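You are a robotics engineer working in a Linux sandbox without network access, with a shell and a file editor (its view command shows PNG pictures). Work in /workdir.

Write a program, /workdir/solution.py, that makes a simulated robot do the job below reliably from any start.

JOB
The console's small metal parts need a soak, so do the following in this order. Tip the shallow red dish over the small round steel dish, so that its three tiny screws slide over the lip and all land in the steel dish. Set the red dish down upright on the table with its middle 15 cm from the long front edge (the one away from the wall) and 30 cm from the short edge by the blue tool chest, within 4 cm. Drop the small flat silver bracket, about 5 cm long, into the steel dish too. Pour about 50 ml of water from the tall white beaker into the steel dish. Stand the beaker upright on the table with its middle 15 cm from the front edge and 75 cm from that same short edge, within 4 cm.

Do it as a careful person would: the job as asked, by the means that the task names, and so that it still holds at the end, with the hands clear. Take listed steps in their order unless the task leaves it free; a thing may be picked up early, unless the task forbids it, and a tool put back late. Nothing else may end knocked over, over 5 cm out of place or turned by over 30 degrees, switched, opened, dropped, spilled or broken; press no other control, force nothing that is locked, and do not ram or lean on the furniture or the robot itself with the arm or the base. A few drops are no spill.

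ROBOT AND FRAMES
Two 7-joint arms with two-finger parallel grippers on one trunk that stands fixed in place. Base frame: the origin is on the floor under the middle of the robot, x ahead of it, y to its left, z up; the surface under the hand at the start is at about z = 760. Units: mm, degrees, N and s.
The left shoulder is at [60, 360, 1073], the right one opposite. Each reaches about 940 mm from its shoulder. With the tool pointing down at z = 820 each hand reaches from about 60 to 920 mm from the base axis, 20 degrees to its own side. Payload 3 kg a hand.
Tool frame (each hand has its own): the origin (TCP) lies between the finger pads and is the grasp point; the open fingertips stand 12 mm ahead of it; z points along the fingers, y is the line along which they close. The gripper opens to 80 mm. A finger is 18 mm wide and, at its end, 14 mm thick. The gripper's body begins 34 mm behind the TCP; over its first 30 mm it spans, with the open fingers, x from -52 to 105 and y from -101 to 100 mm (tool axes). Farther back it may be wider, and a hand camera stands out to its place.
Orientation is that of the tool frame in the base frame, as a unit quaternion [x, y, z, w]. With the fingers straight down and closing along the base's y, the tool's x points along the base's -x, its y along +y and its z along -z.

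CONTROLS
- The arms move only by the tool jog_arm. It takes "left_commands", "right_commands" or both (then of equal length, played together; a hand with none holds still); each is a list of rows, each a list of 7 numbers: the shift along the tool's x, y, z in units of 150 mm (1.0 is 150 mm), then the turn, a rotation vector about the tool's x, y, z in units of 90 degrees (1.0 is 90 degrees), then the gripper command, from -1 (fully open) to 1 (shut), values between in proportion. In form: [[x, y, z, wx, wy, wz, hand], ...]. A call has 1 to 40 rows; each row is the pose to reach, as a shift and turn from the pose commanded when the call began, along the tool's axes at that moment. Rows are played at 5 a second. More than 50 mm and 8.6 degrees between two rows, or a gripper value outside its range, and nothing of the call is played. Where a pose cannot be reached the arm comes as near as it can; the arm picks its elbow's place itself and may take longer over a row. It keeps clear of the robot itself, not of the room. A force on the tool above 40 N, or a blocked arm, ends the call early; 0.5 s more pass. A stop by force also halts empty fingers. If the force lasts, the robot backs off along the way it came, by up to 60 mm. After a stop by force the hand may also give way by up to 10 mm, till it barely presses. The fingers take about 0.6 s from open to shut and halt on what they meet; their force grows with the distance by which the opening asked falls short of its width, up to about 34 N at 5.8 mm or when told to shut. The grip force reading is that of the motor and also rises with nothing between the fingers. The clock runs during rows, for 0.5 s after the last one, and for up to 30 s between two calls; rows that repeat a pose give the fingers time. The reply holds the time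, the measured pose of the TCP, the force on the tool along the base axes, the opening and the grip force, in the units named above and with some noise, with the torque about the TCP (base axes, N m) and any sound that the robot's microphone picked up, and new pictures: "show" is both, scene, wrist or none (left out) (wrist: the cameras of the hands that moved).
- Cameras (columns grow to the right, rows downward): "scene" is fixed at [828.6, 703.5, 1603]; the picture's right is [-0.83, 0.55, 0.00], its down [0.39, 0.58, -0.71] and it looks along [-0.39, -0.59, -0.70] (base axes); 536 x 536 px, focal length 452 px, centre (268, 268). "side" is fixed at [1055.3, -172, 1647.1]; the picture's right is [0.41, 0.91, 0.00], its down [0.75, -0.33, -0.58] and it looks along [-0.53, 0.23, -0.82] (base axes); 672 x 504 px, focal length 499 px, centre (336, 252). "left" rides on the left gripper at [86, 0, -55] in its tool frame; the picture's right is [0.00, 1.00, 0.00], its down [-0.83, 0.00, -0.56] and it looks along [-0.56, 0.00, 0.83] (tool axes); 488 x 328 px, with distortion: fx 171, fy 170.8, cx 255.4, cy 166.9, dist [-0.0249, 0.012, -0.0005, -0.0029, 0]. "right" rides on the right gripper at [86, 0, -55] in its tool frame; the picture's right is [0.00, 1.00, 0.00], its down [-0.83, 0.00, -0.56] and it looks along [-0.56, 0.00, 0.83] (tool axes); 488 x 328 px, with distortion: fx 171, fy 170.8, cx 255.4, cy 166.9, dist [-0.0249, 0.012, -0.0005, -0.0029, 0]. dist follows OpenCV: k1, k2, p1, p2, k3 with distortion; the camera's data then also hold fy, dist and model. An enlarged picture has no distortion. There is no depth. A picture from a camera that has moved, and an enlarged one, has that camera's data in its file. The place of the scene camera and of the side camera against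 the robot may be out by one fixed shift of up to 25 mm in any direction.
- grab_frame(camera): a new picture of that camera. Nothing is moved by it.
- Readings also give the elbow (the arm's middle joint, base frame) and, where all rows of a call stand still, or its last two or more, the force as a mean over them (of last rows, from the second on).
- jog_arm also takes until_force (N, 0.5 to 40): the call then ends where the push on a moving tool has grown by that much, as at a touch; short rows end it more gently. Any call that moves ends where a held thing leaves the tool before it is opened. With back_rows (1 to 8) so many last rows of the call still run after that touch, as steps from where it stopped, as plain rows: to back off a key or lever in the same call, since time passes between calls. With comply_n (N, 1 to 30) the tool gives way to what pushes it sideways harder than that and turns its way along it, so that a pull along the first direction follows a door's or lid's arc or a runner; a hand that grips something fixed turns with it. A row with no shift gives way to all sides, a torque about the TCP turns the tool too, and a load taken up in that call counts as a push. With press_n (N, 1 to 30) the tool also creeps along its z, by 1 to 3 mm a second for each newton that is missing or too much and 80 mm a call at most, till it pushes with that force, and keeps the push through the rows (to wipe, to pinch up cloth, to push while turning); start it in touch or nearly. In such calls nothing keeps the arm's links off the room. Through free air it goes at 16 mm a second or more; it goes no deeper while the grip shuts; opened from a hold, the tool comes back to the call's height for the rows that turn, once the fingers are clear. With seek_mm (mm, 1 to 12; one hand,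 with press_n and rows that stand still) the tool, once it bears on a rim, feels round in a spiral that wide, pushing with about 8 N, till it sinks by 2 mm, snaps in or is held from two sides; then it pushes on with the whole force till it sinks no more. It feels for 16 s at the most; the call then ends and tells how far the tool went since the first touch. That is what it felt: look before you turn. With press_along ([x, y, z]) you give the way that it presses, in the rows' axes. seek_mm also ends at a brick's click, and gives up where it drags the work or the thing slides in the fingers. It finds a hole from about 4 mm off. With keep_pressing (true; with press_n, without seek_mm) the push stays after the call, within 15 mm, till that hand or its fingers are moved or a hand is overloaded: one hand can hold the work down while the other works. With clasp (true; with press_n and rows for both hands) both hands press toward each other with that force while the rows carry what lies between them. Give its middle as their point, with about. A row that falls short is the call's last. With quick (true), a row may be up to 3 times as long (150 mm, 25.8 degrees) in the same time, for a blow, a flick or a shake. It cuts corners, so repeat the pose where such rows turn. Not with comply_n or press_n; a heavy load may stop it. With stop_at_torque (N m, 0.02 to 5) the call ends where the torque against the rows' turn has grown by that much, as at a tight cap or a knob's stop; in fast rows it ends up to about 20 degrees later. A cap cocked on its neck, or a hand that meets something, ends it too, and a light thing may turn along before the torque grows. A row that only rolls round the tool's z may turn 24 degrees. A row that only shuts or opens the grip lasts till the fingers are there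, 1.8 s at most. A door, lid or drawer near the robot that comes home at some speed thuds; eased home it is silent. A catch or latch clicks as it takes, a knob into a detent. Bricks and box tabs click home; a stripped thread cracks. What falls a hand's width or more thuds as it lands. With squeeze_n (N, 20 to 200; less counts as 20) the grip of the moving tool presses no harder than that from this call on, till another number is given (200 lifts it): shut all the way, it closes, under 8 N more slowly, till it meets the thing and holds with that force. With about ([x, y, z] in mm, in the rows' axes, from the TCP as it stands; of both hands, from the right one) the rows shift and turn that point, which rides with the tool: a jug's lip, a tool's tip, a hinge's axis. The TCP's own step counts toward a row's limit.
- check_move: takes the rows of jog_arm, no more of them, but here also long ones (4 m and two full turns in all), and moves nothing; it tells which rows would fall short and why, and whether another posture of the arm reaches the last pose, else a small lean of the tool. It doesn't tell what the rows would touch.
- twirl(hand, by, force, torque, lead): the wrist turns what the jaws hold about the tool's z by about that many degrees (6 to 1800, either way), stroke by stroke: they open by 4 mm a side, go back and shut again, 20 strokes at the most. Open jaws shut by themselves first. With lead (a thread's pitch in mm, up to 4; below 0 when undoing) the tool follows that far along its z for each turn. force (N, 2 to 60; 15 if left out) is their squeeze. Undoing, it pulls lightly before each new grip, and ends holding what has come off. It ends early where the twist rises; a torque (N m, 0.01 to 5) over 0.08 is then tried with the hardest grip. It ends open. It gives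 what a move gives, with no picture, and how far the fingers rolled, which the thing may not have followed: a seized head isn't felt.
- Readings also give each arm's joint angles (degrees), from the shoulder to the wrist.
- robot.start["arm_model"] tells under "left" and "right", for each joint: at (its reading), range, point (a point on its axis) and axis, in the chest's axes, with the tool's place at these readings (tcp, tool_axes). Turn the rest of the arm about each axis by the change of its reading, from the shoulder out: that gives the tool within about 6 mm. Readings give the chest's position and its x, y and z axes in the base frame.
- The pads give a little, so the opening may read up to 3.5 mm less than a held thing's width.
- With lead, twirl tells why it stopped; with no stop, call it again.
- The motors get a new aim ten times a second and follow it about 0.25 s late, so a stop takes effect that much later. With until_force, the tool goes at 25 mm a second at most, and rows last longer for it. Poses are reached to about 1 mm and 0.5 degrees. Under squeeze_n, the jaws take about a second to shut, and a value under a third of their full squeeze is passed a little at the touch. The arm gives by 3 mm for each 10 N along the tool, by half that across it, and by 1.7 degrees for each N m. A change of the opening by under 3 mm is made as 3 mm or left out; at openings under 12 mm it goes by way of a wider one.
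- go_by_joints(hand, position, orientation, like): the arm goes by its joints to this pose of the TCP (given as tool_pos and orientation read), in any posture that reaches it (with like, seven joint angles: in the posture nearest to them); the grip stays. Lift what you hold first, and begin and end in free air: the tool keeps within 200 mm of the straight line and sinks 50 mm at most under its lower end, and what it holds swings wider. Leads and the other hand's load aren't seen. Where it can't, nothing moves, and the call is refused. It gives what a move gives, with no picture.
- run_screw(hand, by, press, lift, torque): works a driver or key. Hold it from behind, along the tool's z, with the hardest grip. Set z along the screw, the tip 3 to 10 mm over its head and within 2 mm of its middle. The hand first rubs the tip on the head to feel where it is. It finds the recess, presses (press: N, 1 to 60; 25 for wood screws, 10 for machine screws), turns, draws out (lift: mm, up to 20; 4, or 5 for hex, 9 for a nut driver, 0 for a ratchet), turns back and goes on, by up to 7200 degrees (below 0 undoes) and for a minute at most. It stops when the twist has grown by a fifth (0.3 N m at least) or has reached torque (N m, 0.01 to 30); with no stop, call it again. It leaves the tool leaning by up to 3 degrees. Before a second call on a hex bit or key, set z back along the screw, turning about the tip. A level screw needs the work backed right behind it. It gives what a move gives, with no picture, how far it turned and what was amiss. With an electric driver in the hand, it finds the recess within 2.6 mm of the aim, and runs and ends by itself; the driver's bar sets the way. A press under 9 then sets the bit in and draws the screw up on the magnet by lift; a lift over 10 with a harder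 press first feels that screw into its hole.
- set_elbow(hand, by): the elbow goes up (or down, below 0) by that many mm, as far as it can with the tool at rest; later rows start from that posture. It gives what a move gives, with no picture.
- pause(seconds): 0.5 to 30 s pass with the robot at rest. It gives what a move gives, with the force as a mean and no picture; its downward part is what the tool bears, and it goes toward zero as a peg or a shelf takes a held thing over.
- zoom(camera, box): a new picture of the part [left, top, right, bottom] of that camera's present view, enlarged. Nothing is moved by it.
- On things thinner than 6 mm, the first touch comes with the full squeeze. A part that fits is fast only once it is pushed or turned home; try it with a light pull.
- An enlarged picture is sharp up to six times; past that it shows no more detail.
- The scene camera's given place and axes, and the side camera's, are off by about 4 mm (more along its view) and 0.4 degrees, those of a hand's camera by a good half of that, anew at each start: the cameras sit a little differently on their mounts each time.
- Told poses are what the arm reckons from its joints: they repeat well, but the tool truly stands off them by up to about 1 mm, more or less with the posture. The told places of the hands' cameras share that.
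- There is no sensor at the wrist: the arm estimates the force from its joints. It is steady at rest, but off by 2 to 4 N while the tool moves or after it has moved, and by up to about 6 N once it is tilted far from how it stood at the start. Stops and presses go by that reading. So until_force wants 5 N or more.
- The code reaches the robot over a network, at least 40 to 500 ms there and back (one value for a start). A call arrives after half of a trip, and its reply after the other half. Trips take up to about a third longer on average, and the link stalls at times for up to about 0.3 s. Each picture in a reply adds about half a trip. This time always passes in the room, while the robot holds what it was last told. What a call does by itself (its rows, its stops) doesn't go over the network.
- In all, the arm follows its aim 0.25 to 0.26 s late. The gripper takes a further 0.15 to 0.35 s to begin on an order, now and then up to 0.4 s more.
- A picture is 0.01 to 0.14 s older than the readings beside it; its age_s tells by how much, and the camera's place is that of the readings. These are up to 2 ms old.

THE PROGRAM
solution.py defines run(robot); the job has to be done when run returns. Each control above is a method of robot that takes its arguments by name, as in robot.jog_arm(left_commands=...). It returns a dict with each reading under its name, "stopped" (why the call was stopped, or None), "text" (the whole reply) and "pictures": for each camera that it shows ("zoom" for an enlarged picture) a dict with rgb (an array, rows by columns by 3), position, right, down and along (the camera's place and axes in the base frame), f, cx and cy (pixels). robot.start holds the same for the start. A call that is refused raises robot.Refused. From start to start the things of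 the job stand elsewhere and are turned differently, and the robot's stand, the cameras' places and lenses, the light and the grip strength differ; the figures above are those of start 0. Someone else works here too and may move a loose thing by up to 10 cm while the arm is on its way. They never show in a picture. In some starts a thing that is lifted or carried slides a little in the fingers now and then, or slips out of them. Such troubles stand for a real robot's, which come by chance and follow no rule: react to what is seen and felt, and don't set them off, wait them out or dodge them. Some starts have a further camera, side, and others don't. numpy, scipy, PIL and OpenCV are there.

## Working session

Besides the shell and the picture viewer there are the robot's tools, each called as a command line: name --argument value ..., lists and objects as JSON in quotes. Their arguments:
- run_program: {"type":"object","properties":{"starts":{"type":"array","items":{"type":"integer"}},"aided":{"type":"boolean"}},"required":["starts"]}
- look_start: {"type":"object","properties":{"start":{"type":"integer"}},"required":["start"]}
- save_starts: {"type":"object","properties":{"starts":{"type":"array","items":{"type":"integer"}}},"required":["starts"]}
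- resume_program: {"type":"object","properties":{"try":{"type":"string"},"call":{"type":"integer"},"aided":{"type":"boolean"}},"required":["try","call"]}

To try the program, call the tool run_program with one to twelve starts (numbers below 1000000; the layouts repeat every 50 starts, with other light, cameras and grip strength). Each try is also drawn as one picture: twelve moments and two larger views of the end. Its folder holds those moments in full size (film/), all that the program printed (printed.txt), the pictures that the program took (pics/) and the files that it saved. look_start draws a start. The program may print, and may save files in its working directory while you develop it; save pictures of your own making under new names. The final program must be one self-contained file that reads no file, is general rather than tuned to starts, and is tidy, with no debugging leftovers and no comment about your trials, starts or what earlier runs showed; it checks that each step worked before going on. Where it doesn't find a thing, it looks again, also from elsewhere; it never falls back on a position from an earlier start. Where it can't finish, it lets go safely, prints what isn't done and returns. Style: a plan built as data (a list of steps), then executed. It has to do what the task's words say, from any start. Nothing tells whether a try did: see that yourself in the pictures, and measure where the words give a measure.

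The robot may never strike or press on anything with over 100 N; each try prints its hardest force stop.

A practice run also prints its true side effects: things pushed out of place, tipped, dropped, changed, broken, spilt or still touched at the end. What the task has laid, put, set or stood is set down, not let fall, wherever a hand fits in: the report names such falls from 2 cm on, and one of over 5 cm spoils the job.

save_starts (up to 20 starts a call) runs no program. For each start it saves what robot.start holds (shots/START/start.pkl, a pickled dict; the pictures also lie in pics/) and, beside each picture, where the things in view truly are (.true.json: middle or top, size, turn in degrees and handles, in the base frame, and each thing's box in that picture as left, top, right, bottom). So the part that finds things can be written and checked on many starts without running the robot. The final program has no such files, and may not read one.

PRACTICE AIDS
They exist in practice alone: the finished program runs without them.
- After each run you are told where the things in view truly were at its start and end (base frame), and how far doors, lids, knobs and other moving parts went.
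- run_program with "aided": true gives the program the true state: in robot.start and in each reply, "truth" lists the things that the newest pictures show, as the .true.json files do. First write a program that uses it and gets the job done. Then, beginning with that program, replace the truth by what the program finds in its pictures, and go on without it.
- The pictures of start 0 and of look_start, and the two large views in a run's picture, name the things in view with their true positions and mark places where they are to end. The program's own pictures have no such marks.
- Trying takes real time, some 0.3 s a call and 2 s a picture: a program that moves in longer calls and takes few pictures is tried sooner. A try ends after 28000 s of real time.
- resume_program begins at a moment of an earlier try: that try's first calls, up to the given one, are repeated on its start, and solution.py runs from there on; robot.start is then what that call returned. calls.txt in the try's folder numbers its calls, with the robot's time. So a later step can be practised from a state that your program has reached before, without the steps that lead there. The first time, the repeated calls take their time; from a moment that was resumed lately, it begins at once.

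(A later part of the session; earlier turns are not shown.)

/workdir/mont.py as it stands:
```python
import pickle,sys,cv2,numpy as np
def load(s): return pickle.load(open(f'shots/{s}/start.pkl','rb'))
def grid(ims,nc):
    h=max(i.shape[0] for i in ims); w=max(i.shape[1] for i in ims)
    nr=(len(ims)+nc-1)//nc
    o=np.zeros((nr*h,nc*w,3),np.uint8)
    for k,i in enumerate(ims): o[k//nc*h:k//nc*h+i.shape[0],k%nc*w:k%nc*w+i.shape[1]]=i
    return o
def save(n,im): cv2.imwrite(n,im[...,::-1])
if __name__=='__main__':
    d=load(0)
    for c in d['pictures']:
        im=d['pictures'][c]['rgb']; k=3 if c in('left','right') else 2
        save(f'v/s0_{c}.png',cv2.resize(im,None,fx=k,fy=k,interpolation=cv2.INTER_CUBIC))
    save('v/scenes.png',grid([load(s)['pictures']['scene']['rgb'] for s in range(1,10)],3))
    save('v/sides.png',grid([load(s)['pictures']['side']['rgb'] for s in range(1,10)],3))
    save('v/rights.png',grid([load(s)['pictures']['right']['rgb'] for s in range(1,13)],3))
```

View /workdir/v/a.png

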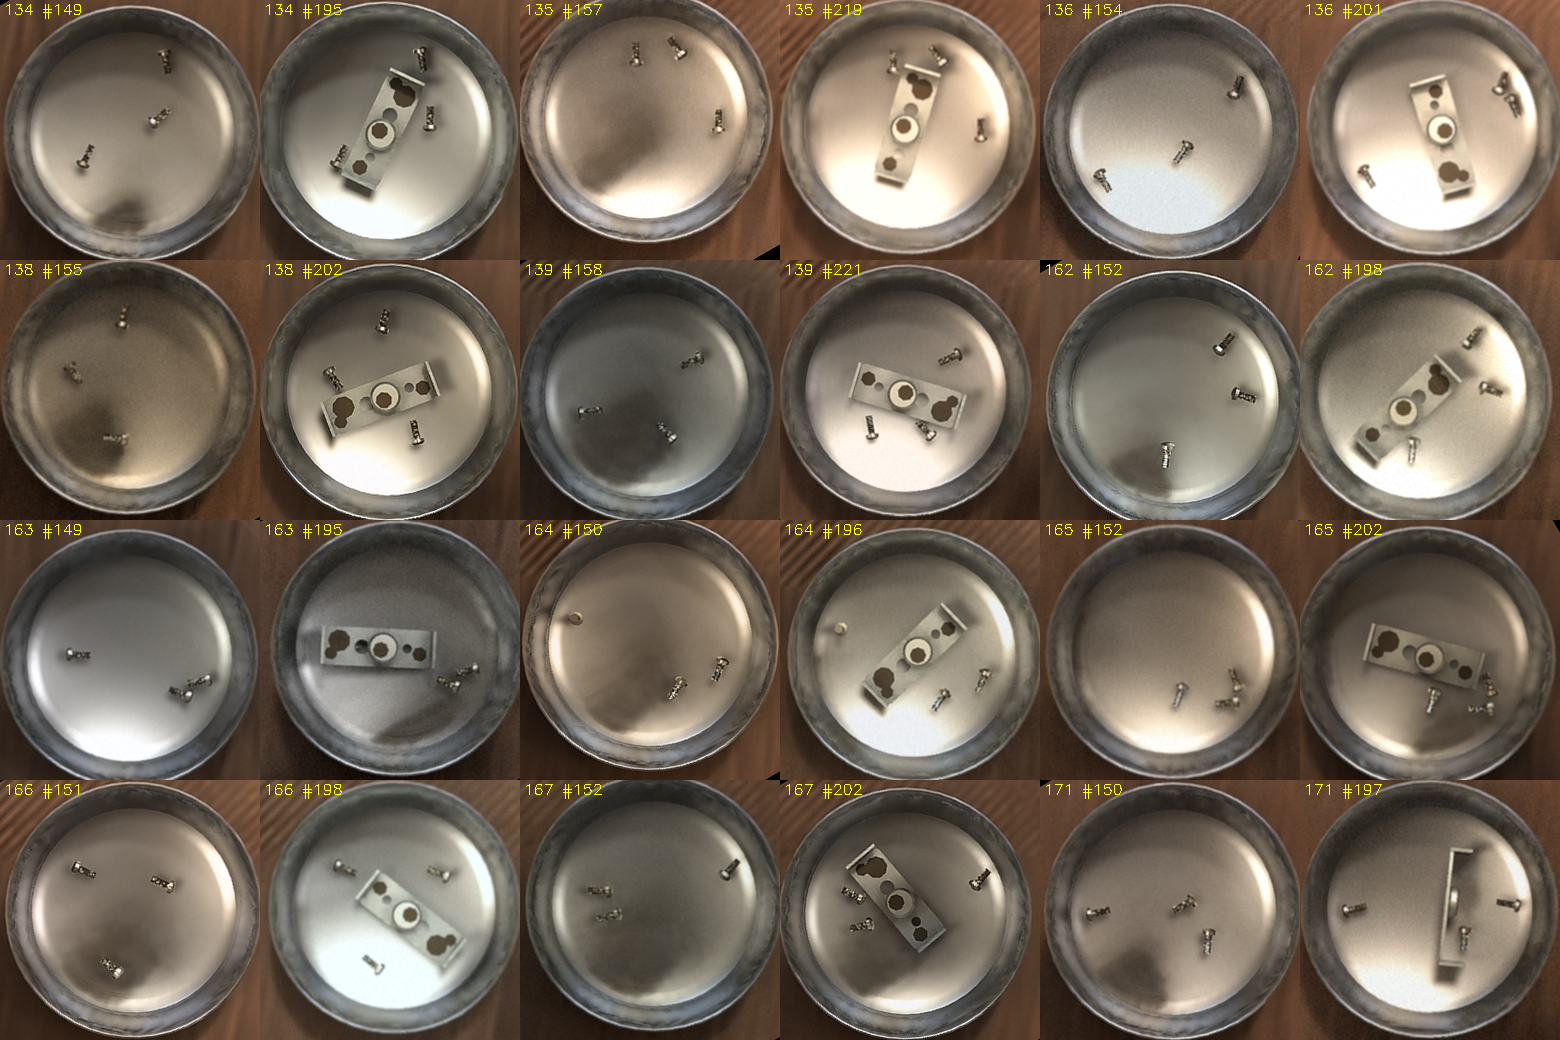

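run_program --starts '[40,41,42,43,44,45,46,47,48,49]' --aided false

```text
start 40: the program ran to its end; ended at 277 s after 232 calls; force stops 0; side effects: none; picture: runs/051_start40/film.png
truly, at the start (base frame, mm): screw dish middle [790.0, -140.0, 770.0], turned -90.0 degrees; steel rinse dish middle [545.0, -1.0, 778.0], turned 20.0 degrees; work table middle [830.0, 300.0, 383.0], turned -90.0 degrees; drive bracket middle [650.0, 7.0, 765.0], turned 28.0 degrees; water beaker middle [407.0, 371.0, 825.0], turned -58.0 degrees; alcohol bottle cap middle [624.0, 222.0, 924.0], turned -89.0 degrees; soldering station power key middle [740.0, -222.0, 846.0], slid to -0.0 (shut 0.0, open 2.0); temperature dial middle [782.0, -274.0, 853.0], turned to -120.0 degrees (shut -120.0, open 120.0); flux bottle nozzle cap middle [630.0, 284.0, 857.0], turned -90.0 degrees; isopropyl alcohol bottle middle [624.0, 222.0, 844.0], turned -89.0 degrees; soldering station middle [770.0, -250.0, 802.0], turned -90.0 degrees; soldering iron lead middle [630.0, -256.0, 769.0]; soldering iron middle [757.0, -365.0, 800.0], turned 0.0 degrees; practice board middle [705.0, -95.0, 770.0], turned -90.0 degrees; flux bottle middle [630.0, 284.0, 803.0], turned -90.0 degrees; console front cover middle [680.0, 201.0, 785.0], turned -90.0 degrees
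truly, at the end (base frame, mm): screw dish middle [467.0, -270.0, 770.0], turned -92.0 degrees; steel rinse dish middle [545.0, -1.0, 778.0], turned 20.0 degrees; work table middle [830.0, 300.0, 383.0], turned -90.0 degrees; drive bracket middle [552.0, 4.0, 769.0], turned 27.0 degrees; water beaker middle [462.0, 183.0, 825.0], turned -52.0 degrees; alcohol bottle cap middle [624.0, 222.0, 924.0], turned -89.0 degrees; flux bottle nozzle cap middle [630.0, 284.0, 857.0], turned -90.0 degrees; flux bottle middle [630.0, 284.0, 803.0], turned -90.0 degrees; isopropyl alcohol bottle middle [624.0, 222.0, 844.0], turned -89.0 degrees; brass wool middle [720.0, -460.0, 782.0], slid to -0.0 (shut 0.0, open 12.0)
truly, parts that move: soldering station power key slides from 0 (shut) to 2 (open) mm: -0 at the start, -0 to -0 on the way, -0 at the end; temperature dial turns from -120 (shut) to 120 (open) degrees: -120 at the start, -120 to -120 on the way, -120 at the end; cooling fan rotor turns from 0 (shut) to 360 (open) degrees: -0 at the start, -0 to -0 on the way, -0 at the end; near box latch turns from 0 (shut) to 90 (open) degrees: -0 at the start, -0 to -0 on the way, -0 at the end; resistor box lid turns from 0 (shut) to 105 (open) degrees: -0 at the start, -0 to -0 on the way, -0 at the end; brass wool slides from 0 (shut) to 12 (open) mm: -0 at the start, -0 to -0 on the way, -0 at the end; fume extractor key slides from 0 (shut) to 2 (open) mm: -0 at the start, -0 to -0 on the way, -0 at the end
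Poured: 44 ml have left the beaker.

start 41: the program ran to its end; ended at 344 s after 232 calls; force stops 0; side effects: none; picture: runs/051_start41/film.png
truly, at the start (base frame, mm): screw dish middle [840.0, -240.0, 770.0], turned -90.0 degrees; steel rinse dish middle [533.0, -170.0, 778.0], turned 66.0 degrees; work table middle [880.0, 200.0, 383.0], turned -90.0 degrees; drive bracket middle [692.0, -98.0, 765.0], turned 43.0 degrees; water beaker middle [424.0, 353.0, 825.0], turned -171.0 degrees; soldering station power key middle [790.0, -322.0, 846.0], slid to -0.0 (shut 0.0, open 2.0); soldering iron lead middle [680.0, -356.0, 769.0]; temperature dial middle [832.0, -374.0, 853.0], turned to -120.0 degrees (shut -120.0, open 120.0); soldering iron middle [807.0, -465.0, 800.0], turned 0.0 degrees; soldering station middle [820.0, -350.0, 802.0], turned -90.0 degrees; brass wool middle [770.0, -560.0, 782.0], slid to -0.0 (shut 0.0, open 12.0); soldering iron stand middle [800.0, -465.0, 783.0], turned -90.0 degrees; brass wool tip cleaner middle [770.0, -560.0, 774.0], turned -90.0 degrees; alcohol bottle cap middle [674.0, 122.0, 924.0], turned -89.0 degrees; practice board middle [755.0, -195.0, 770.0], turned -90.0 degrees
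truly, at the end (base frame, mm): screw dish middle [514.0, -372.0, 770.0], turned -77.0 degrees; steel rinse dish middle [533.0, -170.0, 778.0], turned 66.0 degrees; work table middle [880.0, 200.0, 383.0], turned -90.0 degrees; drive bracket middle [540.0, -164.0, 769.0], turned 45.0 degrees; water beaker middle [515.0, 80.0, 825.0], turned 151.0 degrees
truly, parts that move: soldering station power key slides from 0 (shut) to 2 (open) mm: -0 at the start, -0 to -0 on the way, -0 at the end; temperature dial turns from -120 (shut) to 120 (open) degrees: -120 at the start, -120 to -120 on the way, -120 at the end; brass wool slides from 0 (shut) to 12 (open) mm: -0 at the start, -0 to -0 on the way, -0 at the end; cooling fan rotor turns from 0 (shut) to 360 (open) degrees: -0 at the start, -0 to -0 on the way, -0 at the end; resistor box lid turns from 0 (shut) to 105 (open) degrees: -0 at the start, -0 to -0 on the way, -0 at the end; fume extractor key slides from 0 (shut) to 2 (open) mm: -0 at the start, -0 to -0 on the way, -0 at the end; extractor rotor turns from 0 (shut) to 360 (open) degrees: -0.3 at the start, -0.3 to -0.3 on the way, -0.3 at the end
Poured: 55 ml have left the beaker.

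start 42: the program ran to its end; ended at 278 s after 234 calls; force stops 0; side effects: none; picture: runs/051_start42/film.png
truly, at the start (base frame, mm): screw dish middle [790.0, -90.0, 770.0], turned -90.0 degrees; steel rinse dish middle [418.0, 64.0, 778.0], turned 76.0 degrees; work table middle [830.0, 350.0, 383.0], turned -90.0 degrees; drive bracket middle [595.0, 41.0, 765.0], turned -163.0 degrees; water beaker middle [530.0, 298.0, 825.0], turned 179.0 degrees; alcohol bottle cap middle [624.0, 272.0, 924.0], turned -89.0 degrees; flux bottle nozzle cap middle [630.0, 334.0, 857.0], turned -90.0 degrees; isopropyl alcohol bottle middle [624.0, 272.0, 844.0], turned -89.0 degrees; flux bottle middle [630.0, 334.0, 803.0], turned -90.0 degrees; soldering station power key middle [740.0, -172.0, 846.0], slid to -0.0 (shut 0.0, open 2.0); temperature dial middle [782.0, -224.0, 853.0], turned to -120.0 degrees (shut -120.0, open 120.0); console front cover middle [680.0, 251.0, 785.0], turned -90.0 degrees; soldering station middle [770.0, -200.0, 802.0], turned -90.0 degrees; soldering iron middle [757.0, -315.0, 800.0], turned 0.0 degrees; resistor bundle middle [707.0, 443.0, 765.0], turned -88.0 degrees; soldering iron lead middle [630.0, -206.0, 769.0]
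truly, at the end (base frame, mm): screw dish middle [469.0, -219.0, 770.0], turned -91.0 degrees; steel rinse dish middle [418.0, 64.0, 778.0], turned 76.0 degrees; work table middle [830.0, 350.0, 383.0], turned -90.0 degrees; drive bracket middle [411.0, 62.0, 769.0], turned -176.0 degrees; water beaker middle [472.0, 233.0, 825.0], turned 151.0 degrees; alcohol bottle cap middle [624.0, 272.0, 924.0], turned -89.0 degrees; flux bottle nozzle cap middle [630.0, 334.0, 857.0], turned -90.0 degrees; isopropyl alcohol bottle middle [624.0, 272.0, 844.0], turned -89.0 degrees; flux bottle middle [630.0, 334.0, 803.0], turned -90.0 degrees
truly, parts that move: soldering station power key slides from 0 (shut) to 2 (open) mm: -0 at the start, -0 to -0 on the way, -0 at the end; temperature dial turns from -120 (shut) to 120 (open) degrees: -120 at the start, -120 to -120 on the way, -120 at the end; cooling fan rotor turns from 0 (shut) to 360 (open) degrees: -0 at the start, -0 to -0 on the way, -0 at the end; resistor box lid turns from 0 (shut) to 105 (open) degrees: -0 at the start, -0 to -0 on the way, -0 at the end; brass wool slides from 0 (shut) to 12 (open) mm: -0 at the start, -0 to -0 on the way, -0 at the end; fume extractor key slides from 0 (shut) to 2 (open) mm: -0 at the start, -0 to -0 on the way, -0 at the end
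Poured: 47 ml have left the beaker.

start 43: the program ran to its end; ended at 296 s after 234 calls; force stops 0; side effects: none; picture: runs/051_start43/film.png
truly, at the start (base frame, mm): screw dish middle [740.0, -190.0, 770.0], turned -90.0 degrees; steel rinse dish middle [429.0, -136.0, 778.0], turned -117.0 degrees; work table middle [780.0, 250.0, 383.0], turned -90.0 degrees; drive bracket middle [583.0, -45.0, 765.0], turned 115.0 degrees; water beaker middle [361.0, 93.0, 825.0], turned -112.0 degrees; alcohol bottle cap middle [574.0, 172.0, 924.0], turned -89.0 degrees; flux bottle nozzle cap middle [580.0, 234.0, 857.0], turned -90.0 degrees; isopropyl alcohol bottle middle [574.0, 172.0, 844.0], turned -89.0 degrees; yellow jumper wire middle [768.0, 277.0, 835.0]; cooling fan rotor middle [725.0, 113.0, 813.0], turned to -0.0 degrees (shut 0.0, open 360.0); red jumper wire middle [772.0, 266.0, 829.0]; flux bottle middle [580.0, 234.0, 803.0], turned -90.0 degrees; black jumper wire middle [774.0, 273.0, 830.0]; green jumper wire middle [766.0, 263.0, 822.0]; console front cover middle [630.0, 151.0, 785.0], turned -90.0 degrees; brown jumper wire middle [778.0, 277.0, 828.0]
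truly, at the end (base frame, mm): screw dish middle [415.0, -325.0, 770.0], turned -61.0 degrees; steel rinse dish middle [429.0, -136.0, 778.0], turned -117.0 degrees; work table middle [780.0, 250.0, 383.0], turned -90.0 degrees; drive bracket middle [432.0, -137.0, 769.0], turned 101.0 degrees; water beaker middle [415.0, 133.0, 825.0], turned -103.0 degrees; alcohol bottle cap middle [574.0, 172.0, 924.0], turned -89.0 degrees; flux bottle nozzle cap middle [580.0, 234.0, 857.0], turned -90.0 degrees; brass wool middle [670.0, -510.0, 782.0], slid to -0.0 (shut 0.0, open 12.0); soldering iron middle [707.0, -415.0, 800.0], turned 0.0 degrees; brass wool tip cleaner middle [670.0, -510.0, 774.0], turned -90.0 degrees; soldering iron lead middle [580.0, -306.0, 769.0]; temperature dial middle [732.0, -324.0, 853.0], turned to -120.0 degrees (shut -120.0, open 120.0); soldering station power key middle [690.0, -272.0, 846.0], slid to -0.0 (shut 0.0, open 2.0); flux bottle middle [580.0, 234.0, 803.0], turned -90.0 degrees; resistor bundle middle [657.0, 343.0, 765.0], turned -88.0 degrees
truly, parts that move: cooling fan rotor turns from 0 (shut) to 360 (open) degrees: -0 at the start, -0 to -0 on the way, -0 at the end; temperature dial turns from -120 (shut) to 120 (open) degrees: -120 at the start, -120 to -120 on the way, -120 at the end; soldering station power key slides from 0 (shut) to 2 (open) mm: -0 at the start, -0 to -0 on the way, -0 at the end; brass wool slides from 0 (shut) to 12 (open) mm: -0 at the start, -0 to -0 on the way, -0 at the end; resistor box lid turns from 0 (shut) to 105 (open) degrees: -0 at the start, -0 to -0 on the way, -0 at the end; fume extractor key slides from 0 (shut) to 2 (open) mm: -0 at the start, -0 to -0 on the way, -0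 at the end
Poured: 47 ml have left the beaker.

start 44: the program ran to its end; ended at 277 s after 232 calls; force stops 0; side effects: none; picture: runs/051_start44/film.png
truly, at the start (base frame, mm): screw dish middle [790.0, -190.0, 770.0], turned -90.0 degrees; steel rinse dish middle [534.0, -166.0, 778.0], turned -97.0 degrees; work table middle [830.0, 250.0, 383.0], turned -90.0 degrees; drive bracket middle [638.0, -81.0, 765.0], turned -120.0 degrees; water beaker middle [550.0, 418.0, 825.0], turned -134.0 degrees; alcohol bottle cap middle [624.0, 172.0, 924.0], turned -89.0 degrees; soldering station power key middle [740.0, -272.0, 846.0], slid to -0.0 (shut 0.0, open 2.0); flux bottle nozzle cap middle [630.0, 234.0, 857.0], turned -90.0 degrees; temperature dial middle [782.0, -324.0, 853.0], turned to -120.0 degrees (shut -120.0, open 120.0); isopropyl alcohol bottle middle [624.0, 172.0, 844.0], turned -89.0 degrees; soldering iron lead middle [630.0, -306.0, 769.0]; soldering station middle [770.0, -300.0, 802.0], turned -90.0 degrees; soldering iron middle [757.0, -415.0, 800.0], turned 0.0 degrees; flux bottle middle [630.0, 234.0, 803.0], turned -90.0 degrees; yellow jumper wire middle [818.0, 277.0, 835.0]; console front cover middle [680.0, 151.0, 785.0], turned -90.0 degrees
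truly, at the end (base frame, mm): screw dish middle [467.0, -314.0, 770.0], turned -87.0 degrees; steel rinse dish middle [534.0, -166.0, 778.0], turned -97.0 degrees; work table middle [830.0, 250.0, 383.0], turned -90.0 degrees; drive bracket middle [537.0, -171.0, 769.0], turned -102.0 degrees; water beaker middle [469.0, 134.0, 825.0], turned -144.0 degrees; alcohol bottle cap middle [624.0, 172.0, 924.0], turned -89.0 degrees; flux bottle nozzle cap middle [630.0, 234.0, 857.0], turned -90.0 degrees; soldering iron lead middle [630.0, -306.0, 769.0]; brass wool middle [720.0, -510.0, 782.0], slid to -0.0 (shut 0.0, open 12.0)
truly, parts that move: soldering station power key slides from 0 (shut) to 2 (open) mm: -0 at the start, -0 to -0 on the way, -0 at the end; temperature dial turns from -120 (shut) to 120 (open) degrees: -120 at the start, -120 to -120 on the way, -120 at the end; cooling fan rotor turns from 0 (shut) to 360 (open) degrees: -0 at the start, -0 to -0 on the way, -0 at the end; near box latch turns from 0 (shut) to 90 (open) degrees: -0 at the start, -0 to -0 on the way, -0 at the end; resistor box lid turns from 0 (shut) to 105 (open) degrees: -0 at the start, -0 to -0 on the way, -0 at the end; far box latch turns from 0 (shut) to 90 (open) degrees: -0 at the start, -0 to -0 on the way, -0 at the end; brass wool slides from 0 (shut) to 12 (open) mm: -0 at the start, -0 to -0 on the way, -0 at the end; fume extractor key slides from 0 (shut) to 2 (open) mm: -0 at the start, -0 to -0 on the way, -0 at the end
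Poured: 47 ml have left the beaker.

start 45: the program ran to its end; ended at 283 s after 235 calls; force stops 0; side effects: none; picture: runs/051_start45/film.png
truly, at the start (base frame, mm): screw dish middle [790.0, -190.0, 770.0], turned -90.0 degrees; steel rinse dish middle [486.0, -129.0, 778.0], turned -165.0 degrees; work table middle [830.0, 250.0, 383.0], turned -90.0 degrees; drive bracket middle [675.0, -58.0, 765.0], turned 152.0 degrees; water beaker middle [493.0, 362.0, 825.0], turned 95.0 degrees; alcohol bottle cap middle [624.0, 172.0, 924.0], turned -89.0 degrees; flux bottle nozzle cap middle [630.0, 234.0, 857.0], turned -90.0 degrees; isopropyl alcohol bottle middle [624.0, 172.0, 844.0], turned -89.0 degrees; flux bottle middle [630.0, 234.0, 803.0], turned -90.0 degrees; console front cover middle [680.0, 151.0, 785.0], turned -90.0 degrees; cooling fan rotor middle [775.0, 113.0, 813.0], turned to -0.0 degrees (shut 0.0, open 360.0); soldering station power key middle [740.0, -272.0, 846.0], slid to -0.0 (shut 0.0, open 2.0); soldering iron lead middle [630.0, -306.0, 769.0]; yellow jumper wire middle [818.0, 277.0, 835.0]; red jumper wire middle [822.0, 266.0, 829.0]; green jumper wire middle [816.0, 263.0, 822.0]
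truly, at the end (base frame, mm): screw dish middle [467.0, -320.0, 770.0], turned -75.0 degrees; steel rinse dish middle [486.0, -129.0, 778.0], turned -165.0 degrees; work table middle [830.0, 250.0, 383.0], turned -90.0 degrees; drive bracket middle [492.0, -112.0, 771.0], turned -178.0 degrees; water beaker middle [469.0, 133.0, 825.0], turned 96.0 degrees; alcohol bottle cap middle [624.0, 172.0, 924.0], turned -89.0 degrees; flux bottle nozzle cap middle [630.0, 234.0, 857.0], turned -90.0 degrees; soldering iron lead middle [630.0, -306.0, 769.0]; brass wool middle [720.0, -510.0, 782.0], slid to -0.0 (shut 0.0, open 12.0)
truly, parts that move: cooling fan rotor turns from 0 (shut) to 360 (open) degrees: -0 at the start, -0 to -0 on the way, -0 at the end; soldering station power key slides from 0 (shut) to 2 (open) mm: -0 at the start, -0 to -0 on the way, -0 at the end; near box latch turns from 0 (shut) to 90 (open) degrees: -0 at the start, -0 to -0 on the way, -0 at the end; resistor box lid turns from 0 (shut) to 105 (open) degrees: -0 at the start, -0 to -0 on the way, -0 at the end; temperature dial turns from -120 (shut) to 120 (open) degrees: -120 at the start, -120 to -120 on the way, -120 at the end; brass wool slides from 0 (shut) to 12 (open) mm: -0 at the start, -0 to -0 on the way, -0 at the end; fume extractor key slides from 0 (shut) to 2 (open) mm: -0 at the start, -0 to -0 on the way, -0 at the end
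Poured: 49 ml have left the beaker.

start 46: the program ran to its end; ended at 286 s after 232 calls; force stops 0; side effects: none; picture: runs/051_start46/film.png
truly, at the start (base frame, mm): screw dish middle [790.0, -290.0, 770.0], turned -90.0 degrees; steel rinse dish middle [447.0, -170.0, 778.0], turned -173.0 degrees; work table middle [830.0, 150.0, 383.0], turned -90.0 degrees; drive bracket middle [645.0, -128.0, 765.0], turned -131.0 degrees; water beaker middle [357.0, 315.0, 825.0], turned 90.0 degrees; alcohol bottle cap middle [624.0, 72.0, 924.0], turned -89.0 degrees; flux bottle nozzle cap middle [630.0, 134.0, 857.0], turned -90.0 degrees; isopropyl alcohol bottle middle [624.0, 72.0, 844.0], turned -89.0 degrees; flux bottle middle [630.0, 134.0, 803.0], turned -90.0 degrees; console front cover middle [680.0, 51.0, 785.0], turned -90.0 degrees; soldering iron lead middle [630.0, -406.0, 769.0]; soldering station power key middle [740.0, -372.0, 846.0], slid to -0.0 (shut 0.0, open 2.0); cooling fan rotor middle [775.0, 13.0, 813.0], turned to -0.0 degrees (shut 0.0, open 360.0); yellow jumper wire middle [818.0, 177.0, 835.0]; resistor bundle middle [707.0, 243.0, 765.0], turned -88.0 degrees; red jumper wire middle [822.0, 166.0, 829.0]
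truly, at the end (base frame, mm): screw dish middle [471.0, -420.0, 770.0], turned -86.0 degrees; steel rinse dish middle [447.0, -170.0, 778.0], turned -173.0 degrees; work table middle [830.0, 150.0, 383.0], turned -90.0 degrees; drive bracket middle [452.0, -164.0, 769.0], turned -122.0 degrees; water beaker middle [468.0, 33.0, 825.0], turned 73.0 degrees; soldering iron lead middle [630.0, -406.0, 769.0]; soldering station power key middle [740.0, -372.0, 846.0], slid to -0.0 (shut 0.0, open 2.0); temperature dial middle [782.0, -424.0, 853.0], turned to -120.0 degrees (shut -120.0, open 120.0); soldering iron middle [757.0, -515.0, 800.0], turned 0.0 degrees
truly, parts that move: soldering station power key slides from 0 (shut) to 2 (open) mm: -0 at the start, -0 to -0 on the way, -0 at the end; cooling fan rotor turns from 0 (shut) to 360 (open) degrees: -0 at the start, -0 to -0 on the way, -0 at the end; resistor box lid turns from 0 (shut) to 105 (open) degrees: -0 at the start, -0 to -0 on the way, -0 at the end; temperature dial turns from -120 (shut) to 120 (open) degrees: -120 at the start, -120 to -120 on the way, -120 at the end; brass wool slides from 0 (shut) to 12 (open) mm: -0 at the start, -0 to -0 on the way, -0 at the end; fume extractor key slides from 0 (shut) to 2 (open) mm: -0 at the start, -0 to -0 on the way, -0 at the end; extractor rotor turns from 0 (shut) to 360 (open) degrees: -0.3 at the start, -0.3 to -0.3 on the way, -0.3 at the end
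Poured: 48 ml have left the beaker.

start 47: the program ran to its end; ended at 273 s after 235 calls; force stops 0; side effects: none; picture: runs/051_start47/film.png
truly, at the start (base frame, mm): screw dish middle [740.0, -140.0, 770.0], turned -90.0 degrees; steel rinse dish middle [527.0, -12.0, 778.0], turned 131.0 degrees; work table middle [780.0, 300.0, 383.0], turned -90.0 degrees; drive bracket middle [633.0, 33.0, 765.0], turned -129.0 degrees; water beaker middle [468.0, 489.0, 825.0], turned 133.0 degrees; alcohol bottle cap middle [574.0, 222.0, 924.0], turned -89.0 degrees; flux bottle nozzle cap middle [580.0, 284.0, 857.0], turned -90.0 degrees; isopropyl alcohol bottle middle [574.0, 222.0, 844.0], turned -89.0 degrees; flux bottle middle [580.0, 284.0, 803.0], turned -90.0 degrees; console front cover middle [630.0, 201.0, 785.0], turned -90.0 degrees; yellow jumper wire middle [768.0, 327.0, 835.0]; red jumper wire middle [772.0, 316.0, 829.0]; black jumper wire middle [774.0, 323.0, 830.0]; green jumper wire middle [766.0, 313.0, 822.0]; soldering station power key middle [690.0, -222.0, 846.0], slid to -0.0 (shut 0.0, open 2.0); brown jumper wire middle [778.0, 327.0, 828.0]
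truly, at the end (base frame, mm): screw dish middle [415.0, -275.0, 770.0], turned -92.0 degrees; steel rinse dish middle [527.0, -12.0, 778.0], turned 131.0 degrees; work table middle [780.0, 300.0, 383.0], turned -90.0 degrees; drive bracket middle [534.0, -4.0, 769.0], turned -134.0 degrees; water beaker middle [418.0, 183.0, 825.0], turned 132.0 degrees; alcohol bottle cap middle [574.0, 222.0, 924.0], turned -89.0 degrees; flux bottle nozzle cap middle [580.0, 284.0, 857.0], turned -90.0 degrees; flux bottle middle [580.0, 284.0, 803.0], turned -90.0 degrees; brass wool middle [670.0, -460.0, 782.0], slid to -0.0 (shut 0.0, open 12.0); isopropyl alcohol bottle middle [574.0, 222.0, 844.0], turned -89.0 degrees; near box latch middle [674.0, 441.0, 778.0], turned to -0.0 degrees (shut 0.0, open 90.0); brass wool tip cleaner middle [670.0, -460.0, 774.0], turned -90.0 degrees; soldering iron middle [707.0, -365.0, 800.0], turned 0.0 degrees; resistor bundle middle [657.0, 393.0, 765.0], turned -88.0 degrees
truly, parts that move: soldering station power key slides from 0 (shut) to 2 (open) mm: -0 at the start, -0 to -0 on the way, -0 at the end; brass wool slides from 0 (shut) to 12 (open) mm: -0 at the start, -0 to -0 on the way, -0 at the end; cooling fan rotor turns from 0 (shut) to 360 (open) degrees: -0 at the start, -0 to -0 on the way, -0 at the end; near box latch turns from 0 (shut) to 90 (open) degrees: -0 at the start, -0 to -0 on the way, -0 at the end; resistor box lid turns from 0 (shut) to 105 (open) degrees: -0 at the start, -0 to -0 on the way, -0 at the end; far box latch turns from 0 (shut) to 90 (open) degrees: -0 at the start, -0 to -0 on the way, -0 at the end; temperature dial turns from -120 (shut) to 120 (open) degrees: -120 at the start, -120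 to -120 on the way, -120 at the end; fume extractor key slides from 0 (shut) to 2 (open) mm: -0 at the start, -0 to -0 on the way, -0 at the end
Poured: 43 ml have left the beaker.

start 48: the program ran to its end; ended at 318 s after 239 calls; force stops 0; side effects: none; picture: runs/051_start48/film.png
truly, at the start (base frame, mm): screw dish middle [790.0, -90.0, 770.0], turned -90.0 degrees; steel rinse dish middle [539.0, 94.0, 778.0], turned -51.0 degrees; work table middle [830.0, 350.0, 383.0], turned -90.0 degrees; drive bracket middle [707.0, 58.0, 765.0], turned 90.0 degrees; water beaker middle [466.0, 498.0, 825.0], turned 3.0 degrees; alcohol bottle cap middle [624.0, 272.0, 924.0], turned -89.0 degrees; flux bottle nozzle cap middle [630.0, 334.0, 857.0], turned -90.0 degrees; soldering station power key middle [740.0, -172.0, 846.0], slid to -0.0 (shut 0.0, open 2.0); temperature dial middle [782.0, -224.0, 853.0], turned to -120.0 degrees (shut -120.0, open 120.0); isopropyl alcohol bottle middle [624.0, 272.0, 844.0], turned -89.0 degrees; flux bottle middle [630.0, 334.0, 803.0], turned -90.0 degrees; soldering iron lead middle [630.0, -206.0, 769.0]; soldering station middle [770.0, -200.0, 802.0], turned -90.0 degrees; practice board middle [705.0, -45.0, 770.0], turned -90.0 degrees; soldering iron middle [757.0, -315.0, 800.0], turned 0.0 degrees; yellow jumper wire middle [818.0, 377.0, 835.0]
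truly, at the end (base frame, mm): screw dish middle [473.0, -225.0, 770.0], turned -73.0 degrees; steel rinse dish middle [539.0, 94.0, 778.0], turned -51.0 degrees; work table middle [830.0, 350.0, 383.0], turned -90.0 degrees; drive bracket middle [546.0, 104.0, 769.0], turned 109.0 degrees; water beaker middle [469.0, 237.0, 825.0], turned 0.0 degrees; alcohol bottle cap middle [624.0, 272.0, 924.0], turned -89.0 degrees; flux bottle nozzle cap middle [630.0, 334.0, 857.0], turned -90.0 degrees; isopropyl alcohol bottle middle [624.0, 272.0, 844.0], turned -89.0 degrees; flux bottle middle [630.0, 334.0, 803.0], turned -90.0 degrees
truly, parts that move: soldering station power key slides from 0 (shut) to 2 (open) mm: -0 at the start, -0 to -0 on the way, -0 at the end; temperature dial turns from -120 (shut) to 120 (open) degrees: -120 at the start, -120 to -120 on the way, -120 at the end; resistor box lid turns from 0 (shut) to 105 (open) degrees: -0 at the start, -0 to -0 on the way, -0 at the end; cooling fan rotor turns from 0 (shut) to 360 (open) degrees: -0 at the start, -0 to -0 on the way, -0 at the end; brass wool slides from 0 (shut) to 12 (open) mm: -0 at the start, -0 to -0 on the way, -0 at the end; fume extractor key slides from 0 (shut) to 2 (open) mm: -0 at the start, -0 to -0 on the way, -0 at the end; near box latch turns from 0 (shut) to 90 (open) degrees: -0 at the start, -0 to -0 on the way, -0 at the end
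Poured: 46 ml have left the beaker.

start 49: the program ran to its end; ended at 276 s after 232 calls; force stops 0; side effects: none; picture: runs/051_start49/film.png
truly, at the start (base frame, mm): screw dish middle [740.0, -140.0, 770.0], turned -90.0 degrees; steel rinse dish middle [375.0, -31.0, 778.0], turned -51.0 degrees; work table middle [780.0, 300.0, 383.0], turned -90.0 degrees; drive bracket middle [555.0, 54.0, 765.0], turned 67.0 degrees; water beaker middle [399.0, 353.0, 825.0], turned 70.0 degrees; alcohol bottle cap middle [574.0, 222.0, 924.0], turned -89.0 degrees; flux bottle nozzle cap middle [580.0, 284.0, 857.0], turned -90.0 degrees; isopropyl alcohol bottle middle [574.0, 222.0, 844.0], turned -89.0 degrees; soldering station power key middle [690.0, -222.0, 846.0], slid to -0.0 (shut 0.0, open 2.0); flux bottle middle [580.0, 284.0, 803.0], turned -90.0 degrees; temperature dial middle [732.0, -274.0, 853.0], turned to -120.0 degrees (shut -120.0, open 120.0); yellow jumper wire middle [768.0, 327.0, 835.0]; console front cover middle [630.0, 201.0, 785.0], turned -90.0 degrees; red jumper wire middle [772.0, 316.0, 829.0]; black jumper wire middle [774.0, 323.0, 830.0]; green jumper wire middle [766.0, 313.0, 822.0]
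truly, at the end (base frame, mm): screw dish middle [421.0, -272.0, 770.0], turned -79.0 degrees; steel rinse dish middle [375.0, -31.0, 778.0], turned -51.0 degrees; work table middle [780.0, 300.0, 383.0], turned -90.0 degrees; drive bracket middle [379.0, -24.0, 769.0], turned 59.0 degrees; water beaker middle [419.0, 181.0, 825.0], turned 46.0 degrees; alcohol bottle cap middle [574.0, 222.0, 924.0], turned -89.0 degrees; flux bottle nozzle cap middle [580.0, 284.0, 857.0], turned -90.0 degrees; flux bottle middle [580.0, 284.0, 803.0], turned -90.0 degrees; brass wool middle [670.0, -460.0, 782.0], slid to -0.0 (shut 0.0, open 12.0); isopropyl alcohol bottle middle [574.0, 222.0, 844.0], turned -89.0 degrees; brass wool tip cleaner middle [670.0, -460.0, 774.0], turned -90.0 degrees; soldering iron middle [707.0, -365.0, 800.0], turned 0.0 degrees; resistor bundle middle [657.0, 393.0, 765.0], turned -88.0 degrees
truly, parts that move: soldering station power key slides from 0 (shut) to 2 (open) mm: -0 at the start, -0 to -0 on the way, -0 at the end; temperature dial turns from -120 (shut) to 120 (open) degrees: -120 at the start, -120 to -120 on the way, -120 at the end; brass wool slides from 0 (shut) to 12 (open) mm: -0 at the start, -0 to -0 on the way, -0 at the end; cooling fan rotor turns from 0 (shut) to 360 (open) degrees: -0 at the start, -0 to -0 on the way, -0 at the end; resistor box lid turns from 0 (shut) to 105 (open) degrees: -0 at the start, -0 to -0 on the way, -0 at the end; fume extractor key slides from 0 (shut) to 2 (open) mm: -0 at the start, -0 to -0 on the way, -0 at the end; near box latch turns from 0 (shut) to 90 (open) degrees: -0 at the start, -0 to -0 on the way, -0 at the end
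Poured: 52 ml have left the beaker.
```

```bash
cd /workdir && python ck.py 051 40:545,-1 41:533,-170 42:418,64 43:429,-136 44:534,-166 45:486,-129 46:447,-170 47:527,-12 48:539,94 49:375,-31; python - <<'E'
import numpy as np
rows={40:((830,300),(467,-270),(462,183)),41:((880,200),(514,-372),(515,80)),42:((830,350),(469,-219),(472,233)),43:((780,250),(415,-325),(415,133)),44:((830,250),(467,-314),(469,134)),45:((830,250),(467,-320),(469,133)),46:((830,150),(471,-420),(468,33)),47:((780,300),(415,-275),(418,183)),48:((830,350),(473,-225),(469,237)),49:((780,300),(421,-272),(419,181))}
for s,(t,r,b) in rows.items():
    print(s, round(np.linalg.norm(np.subtract(r,t)-(-370,-570))), round(np.linalg.norm(np.subtract(b,t)-(-370,-120))))
E
cmp solution.py final_a.py && cmp solution.py runs/051_start40/solution.py && echo same; grep -il "thud" runs/051_start*/calls.txt runs/050_start*/calls.txt runs/049_start*/calls.txt; sed -n 1,5p runs/051_start40/calls.txt | cut -c1-200
```

```text
40 7 4
41 4 5
42 9 12
43 7 6
44 9 10
45 7 9
46 11 9
47 7 9
48 14 11
49 11 9
same
1 0.1 s check_move
2 2.5 s jog_arm
3 2.5 s grab_frame
4 2.7 s grab_frame
5 2.8 s check_move
```

View /workdir/v/a.png

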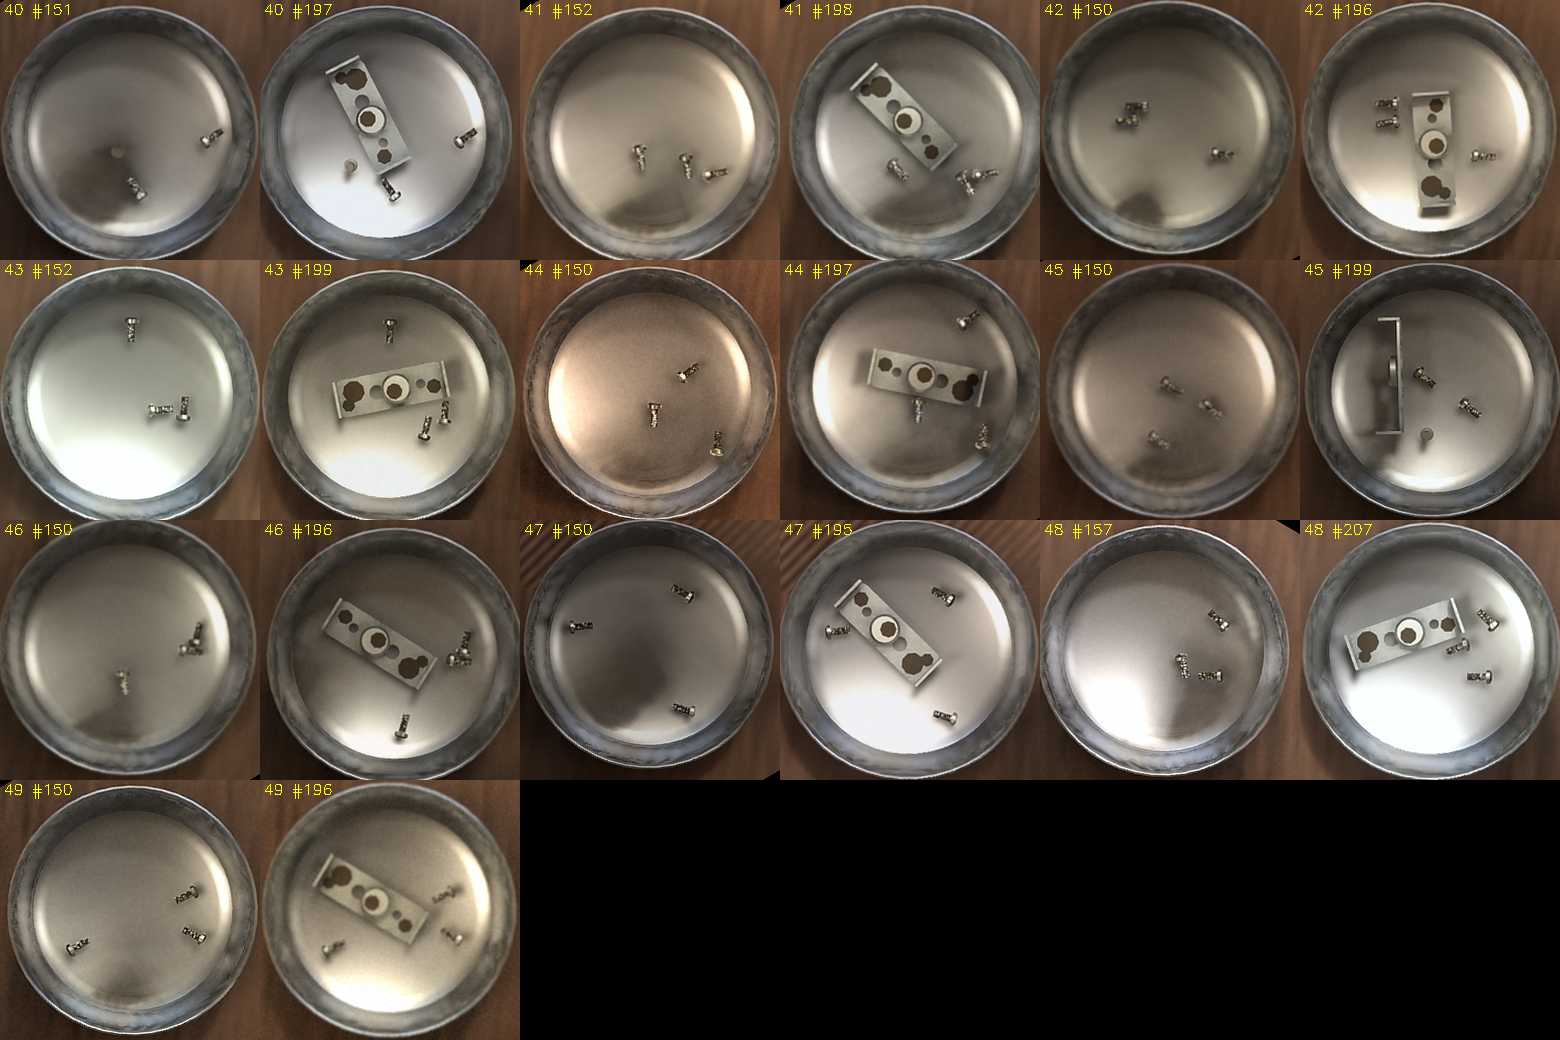

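View /workdir/runs/051_start47/film.png

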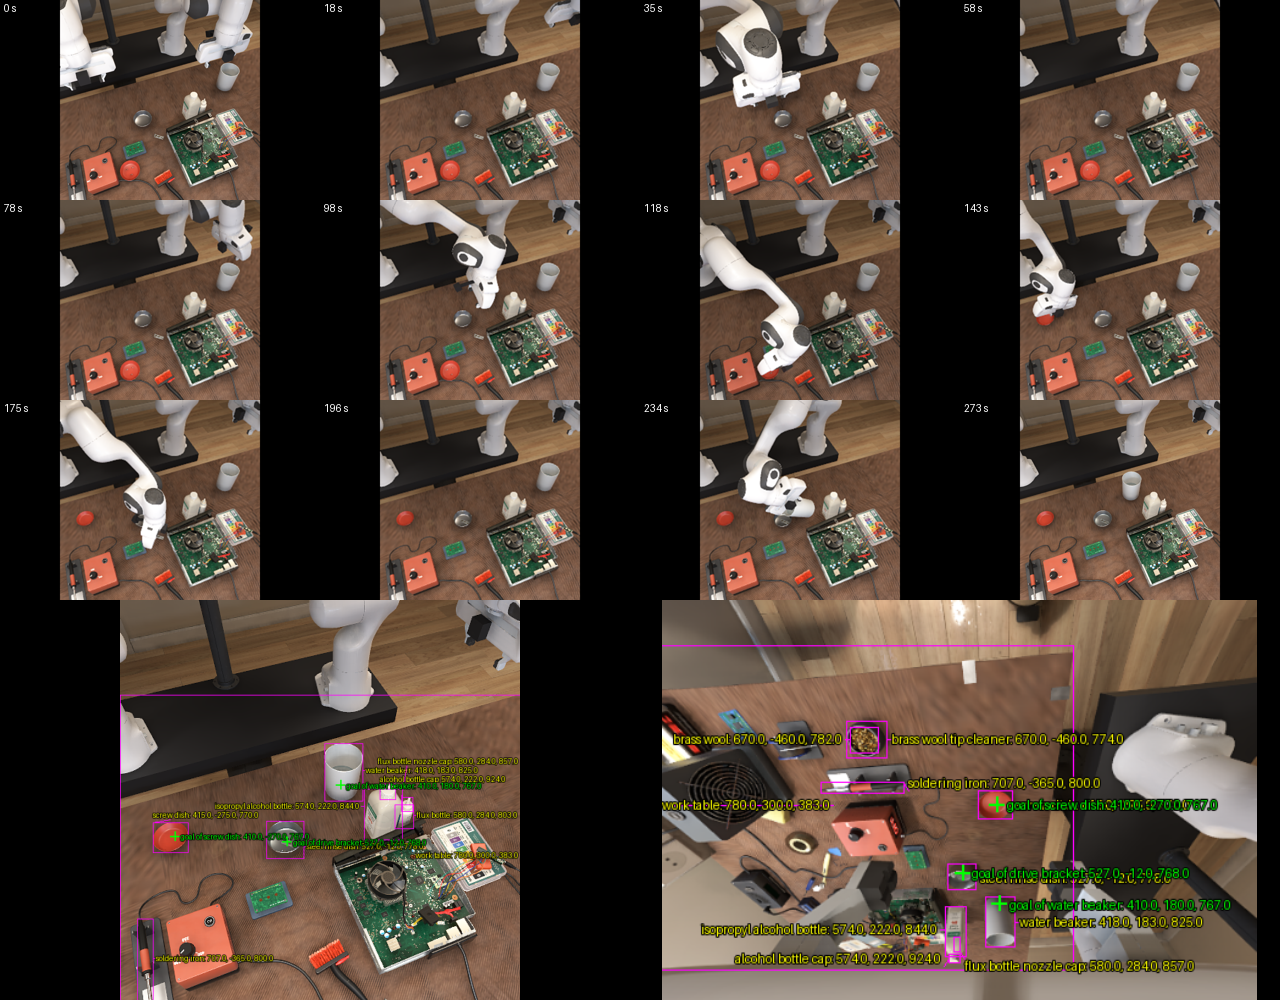

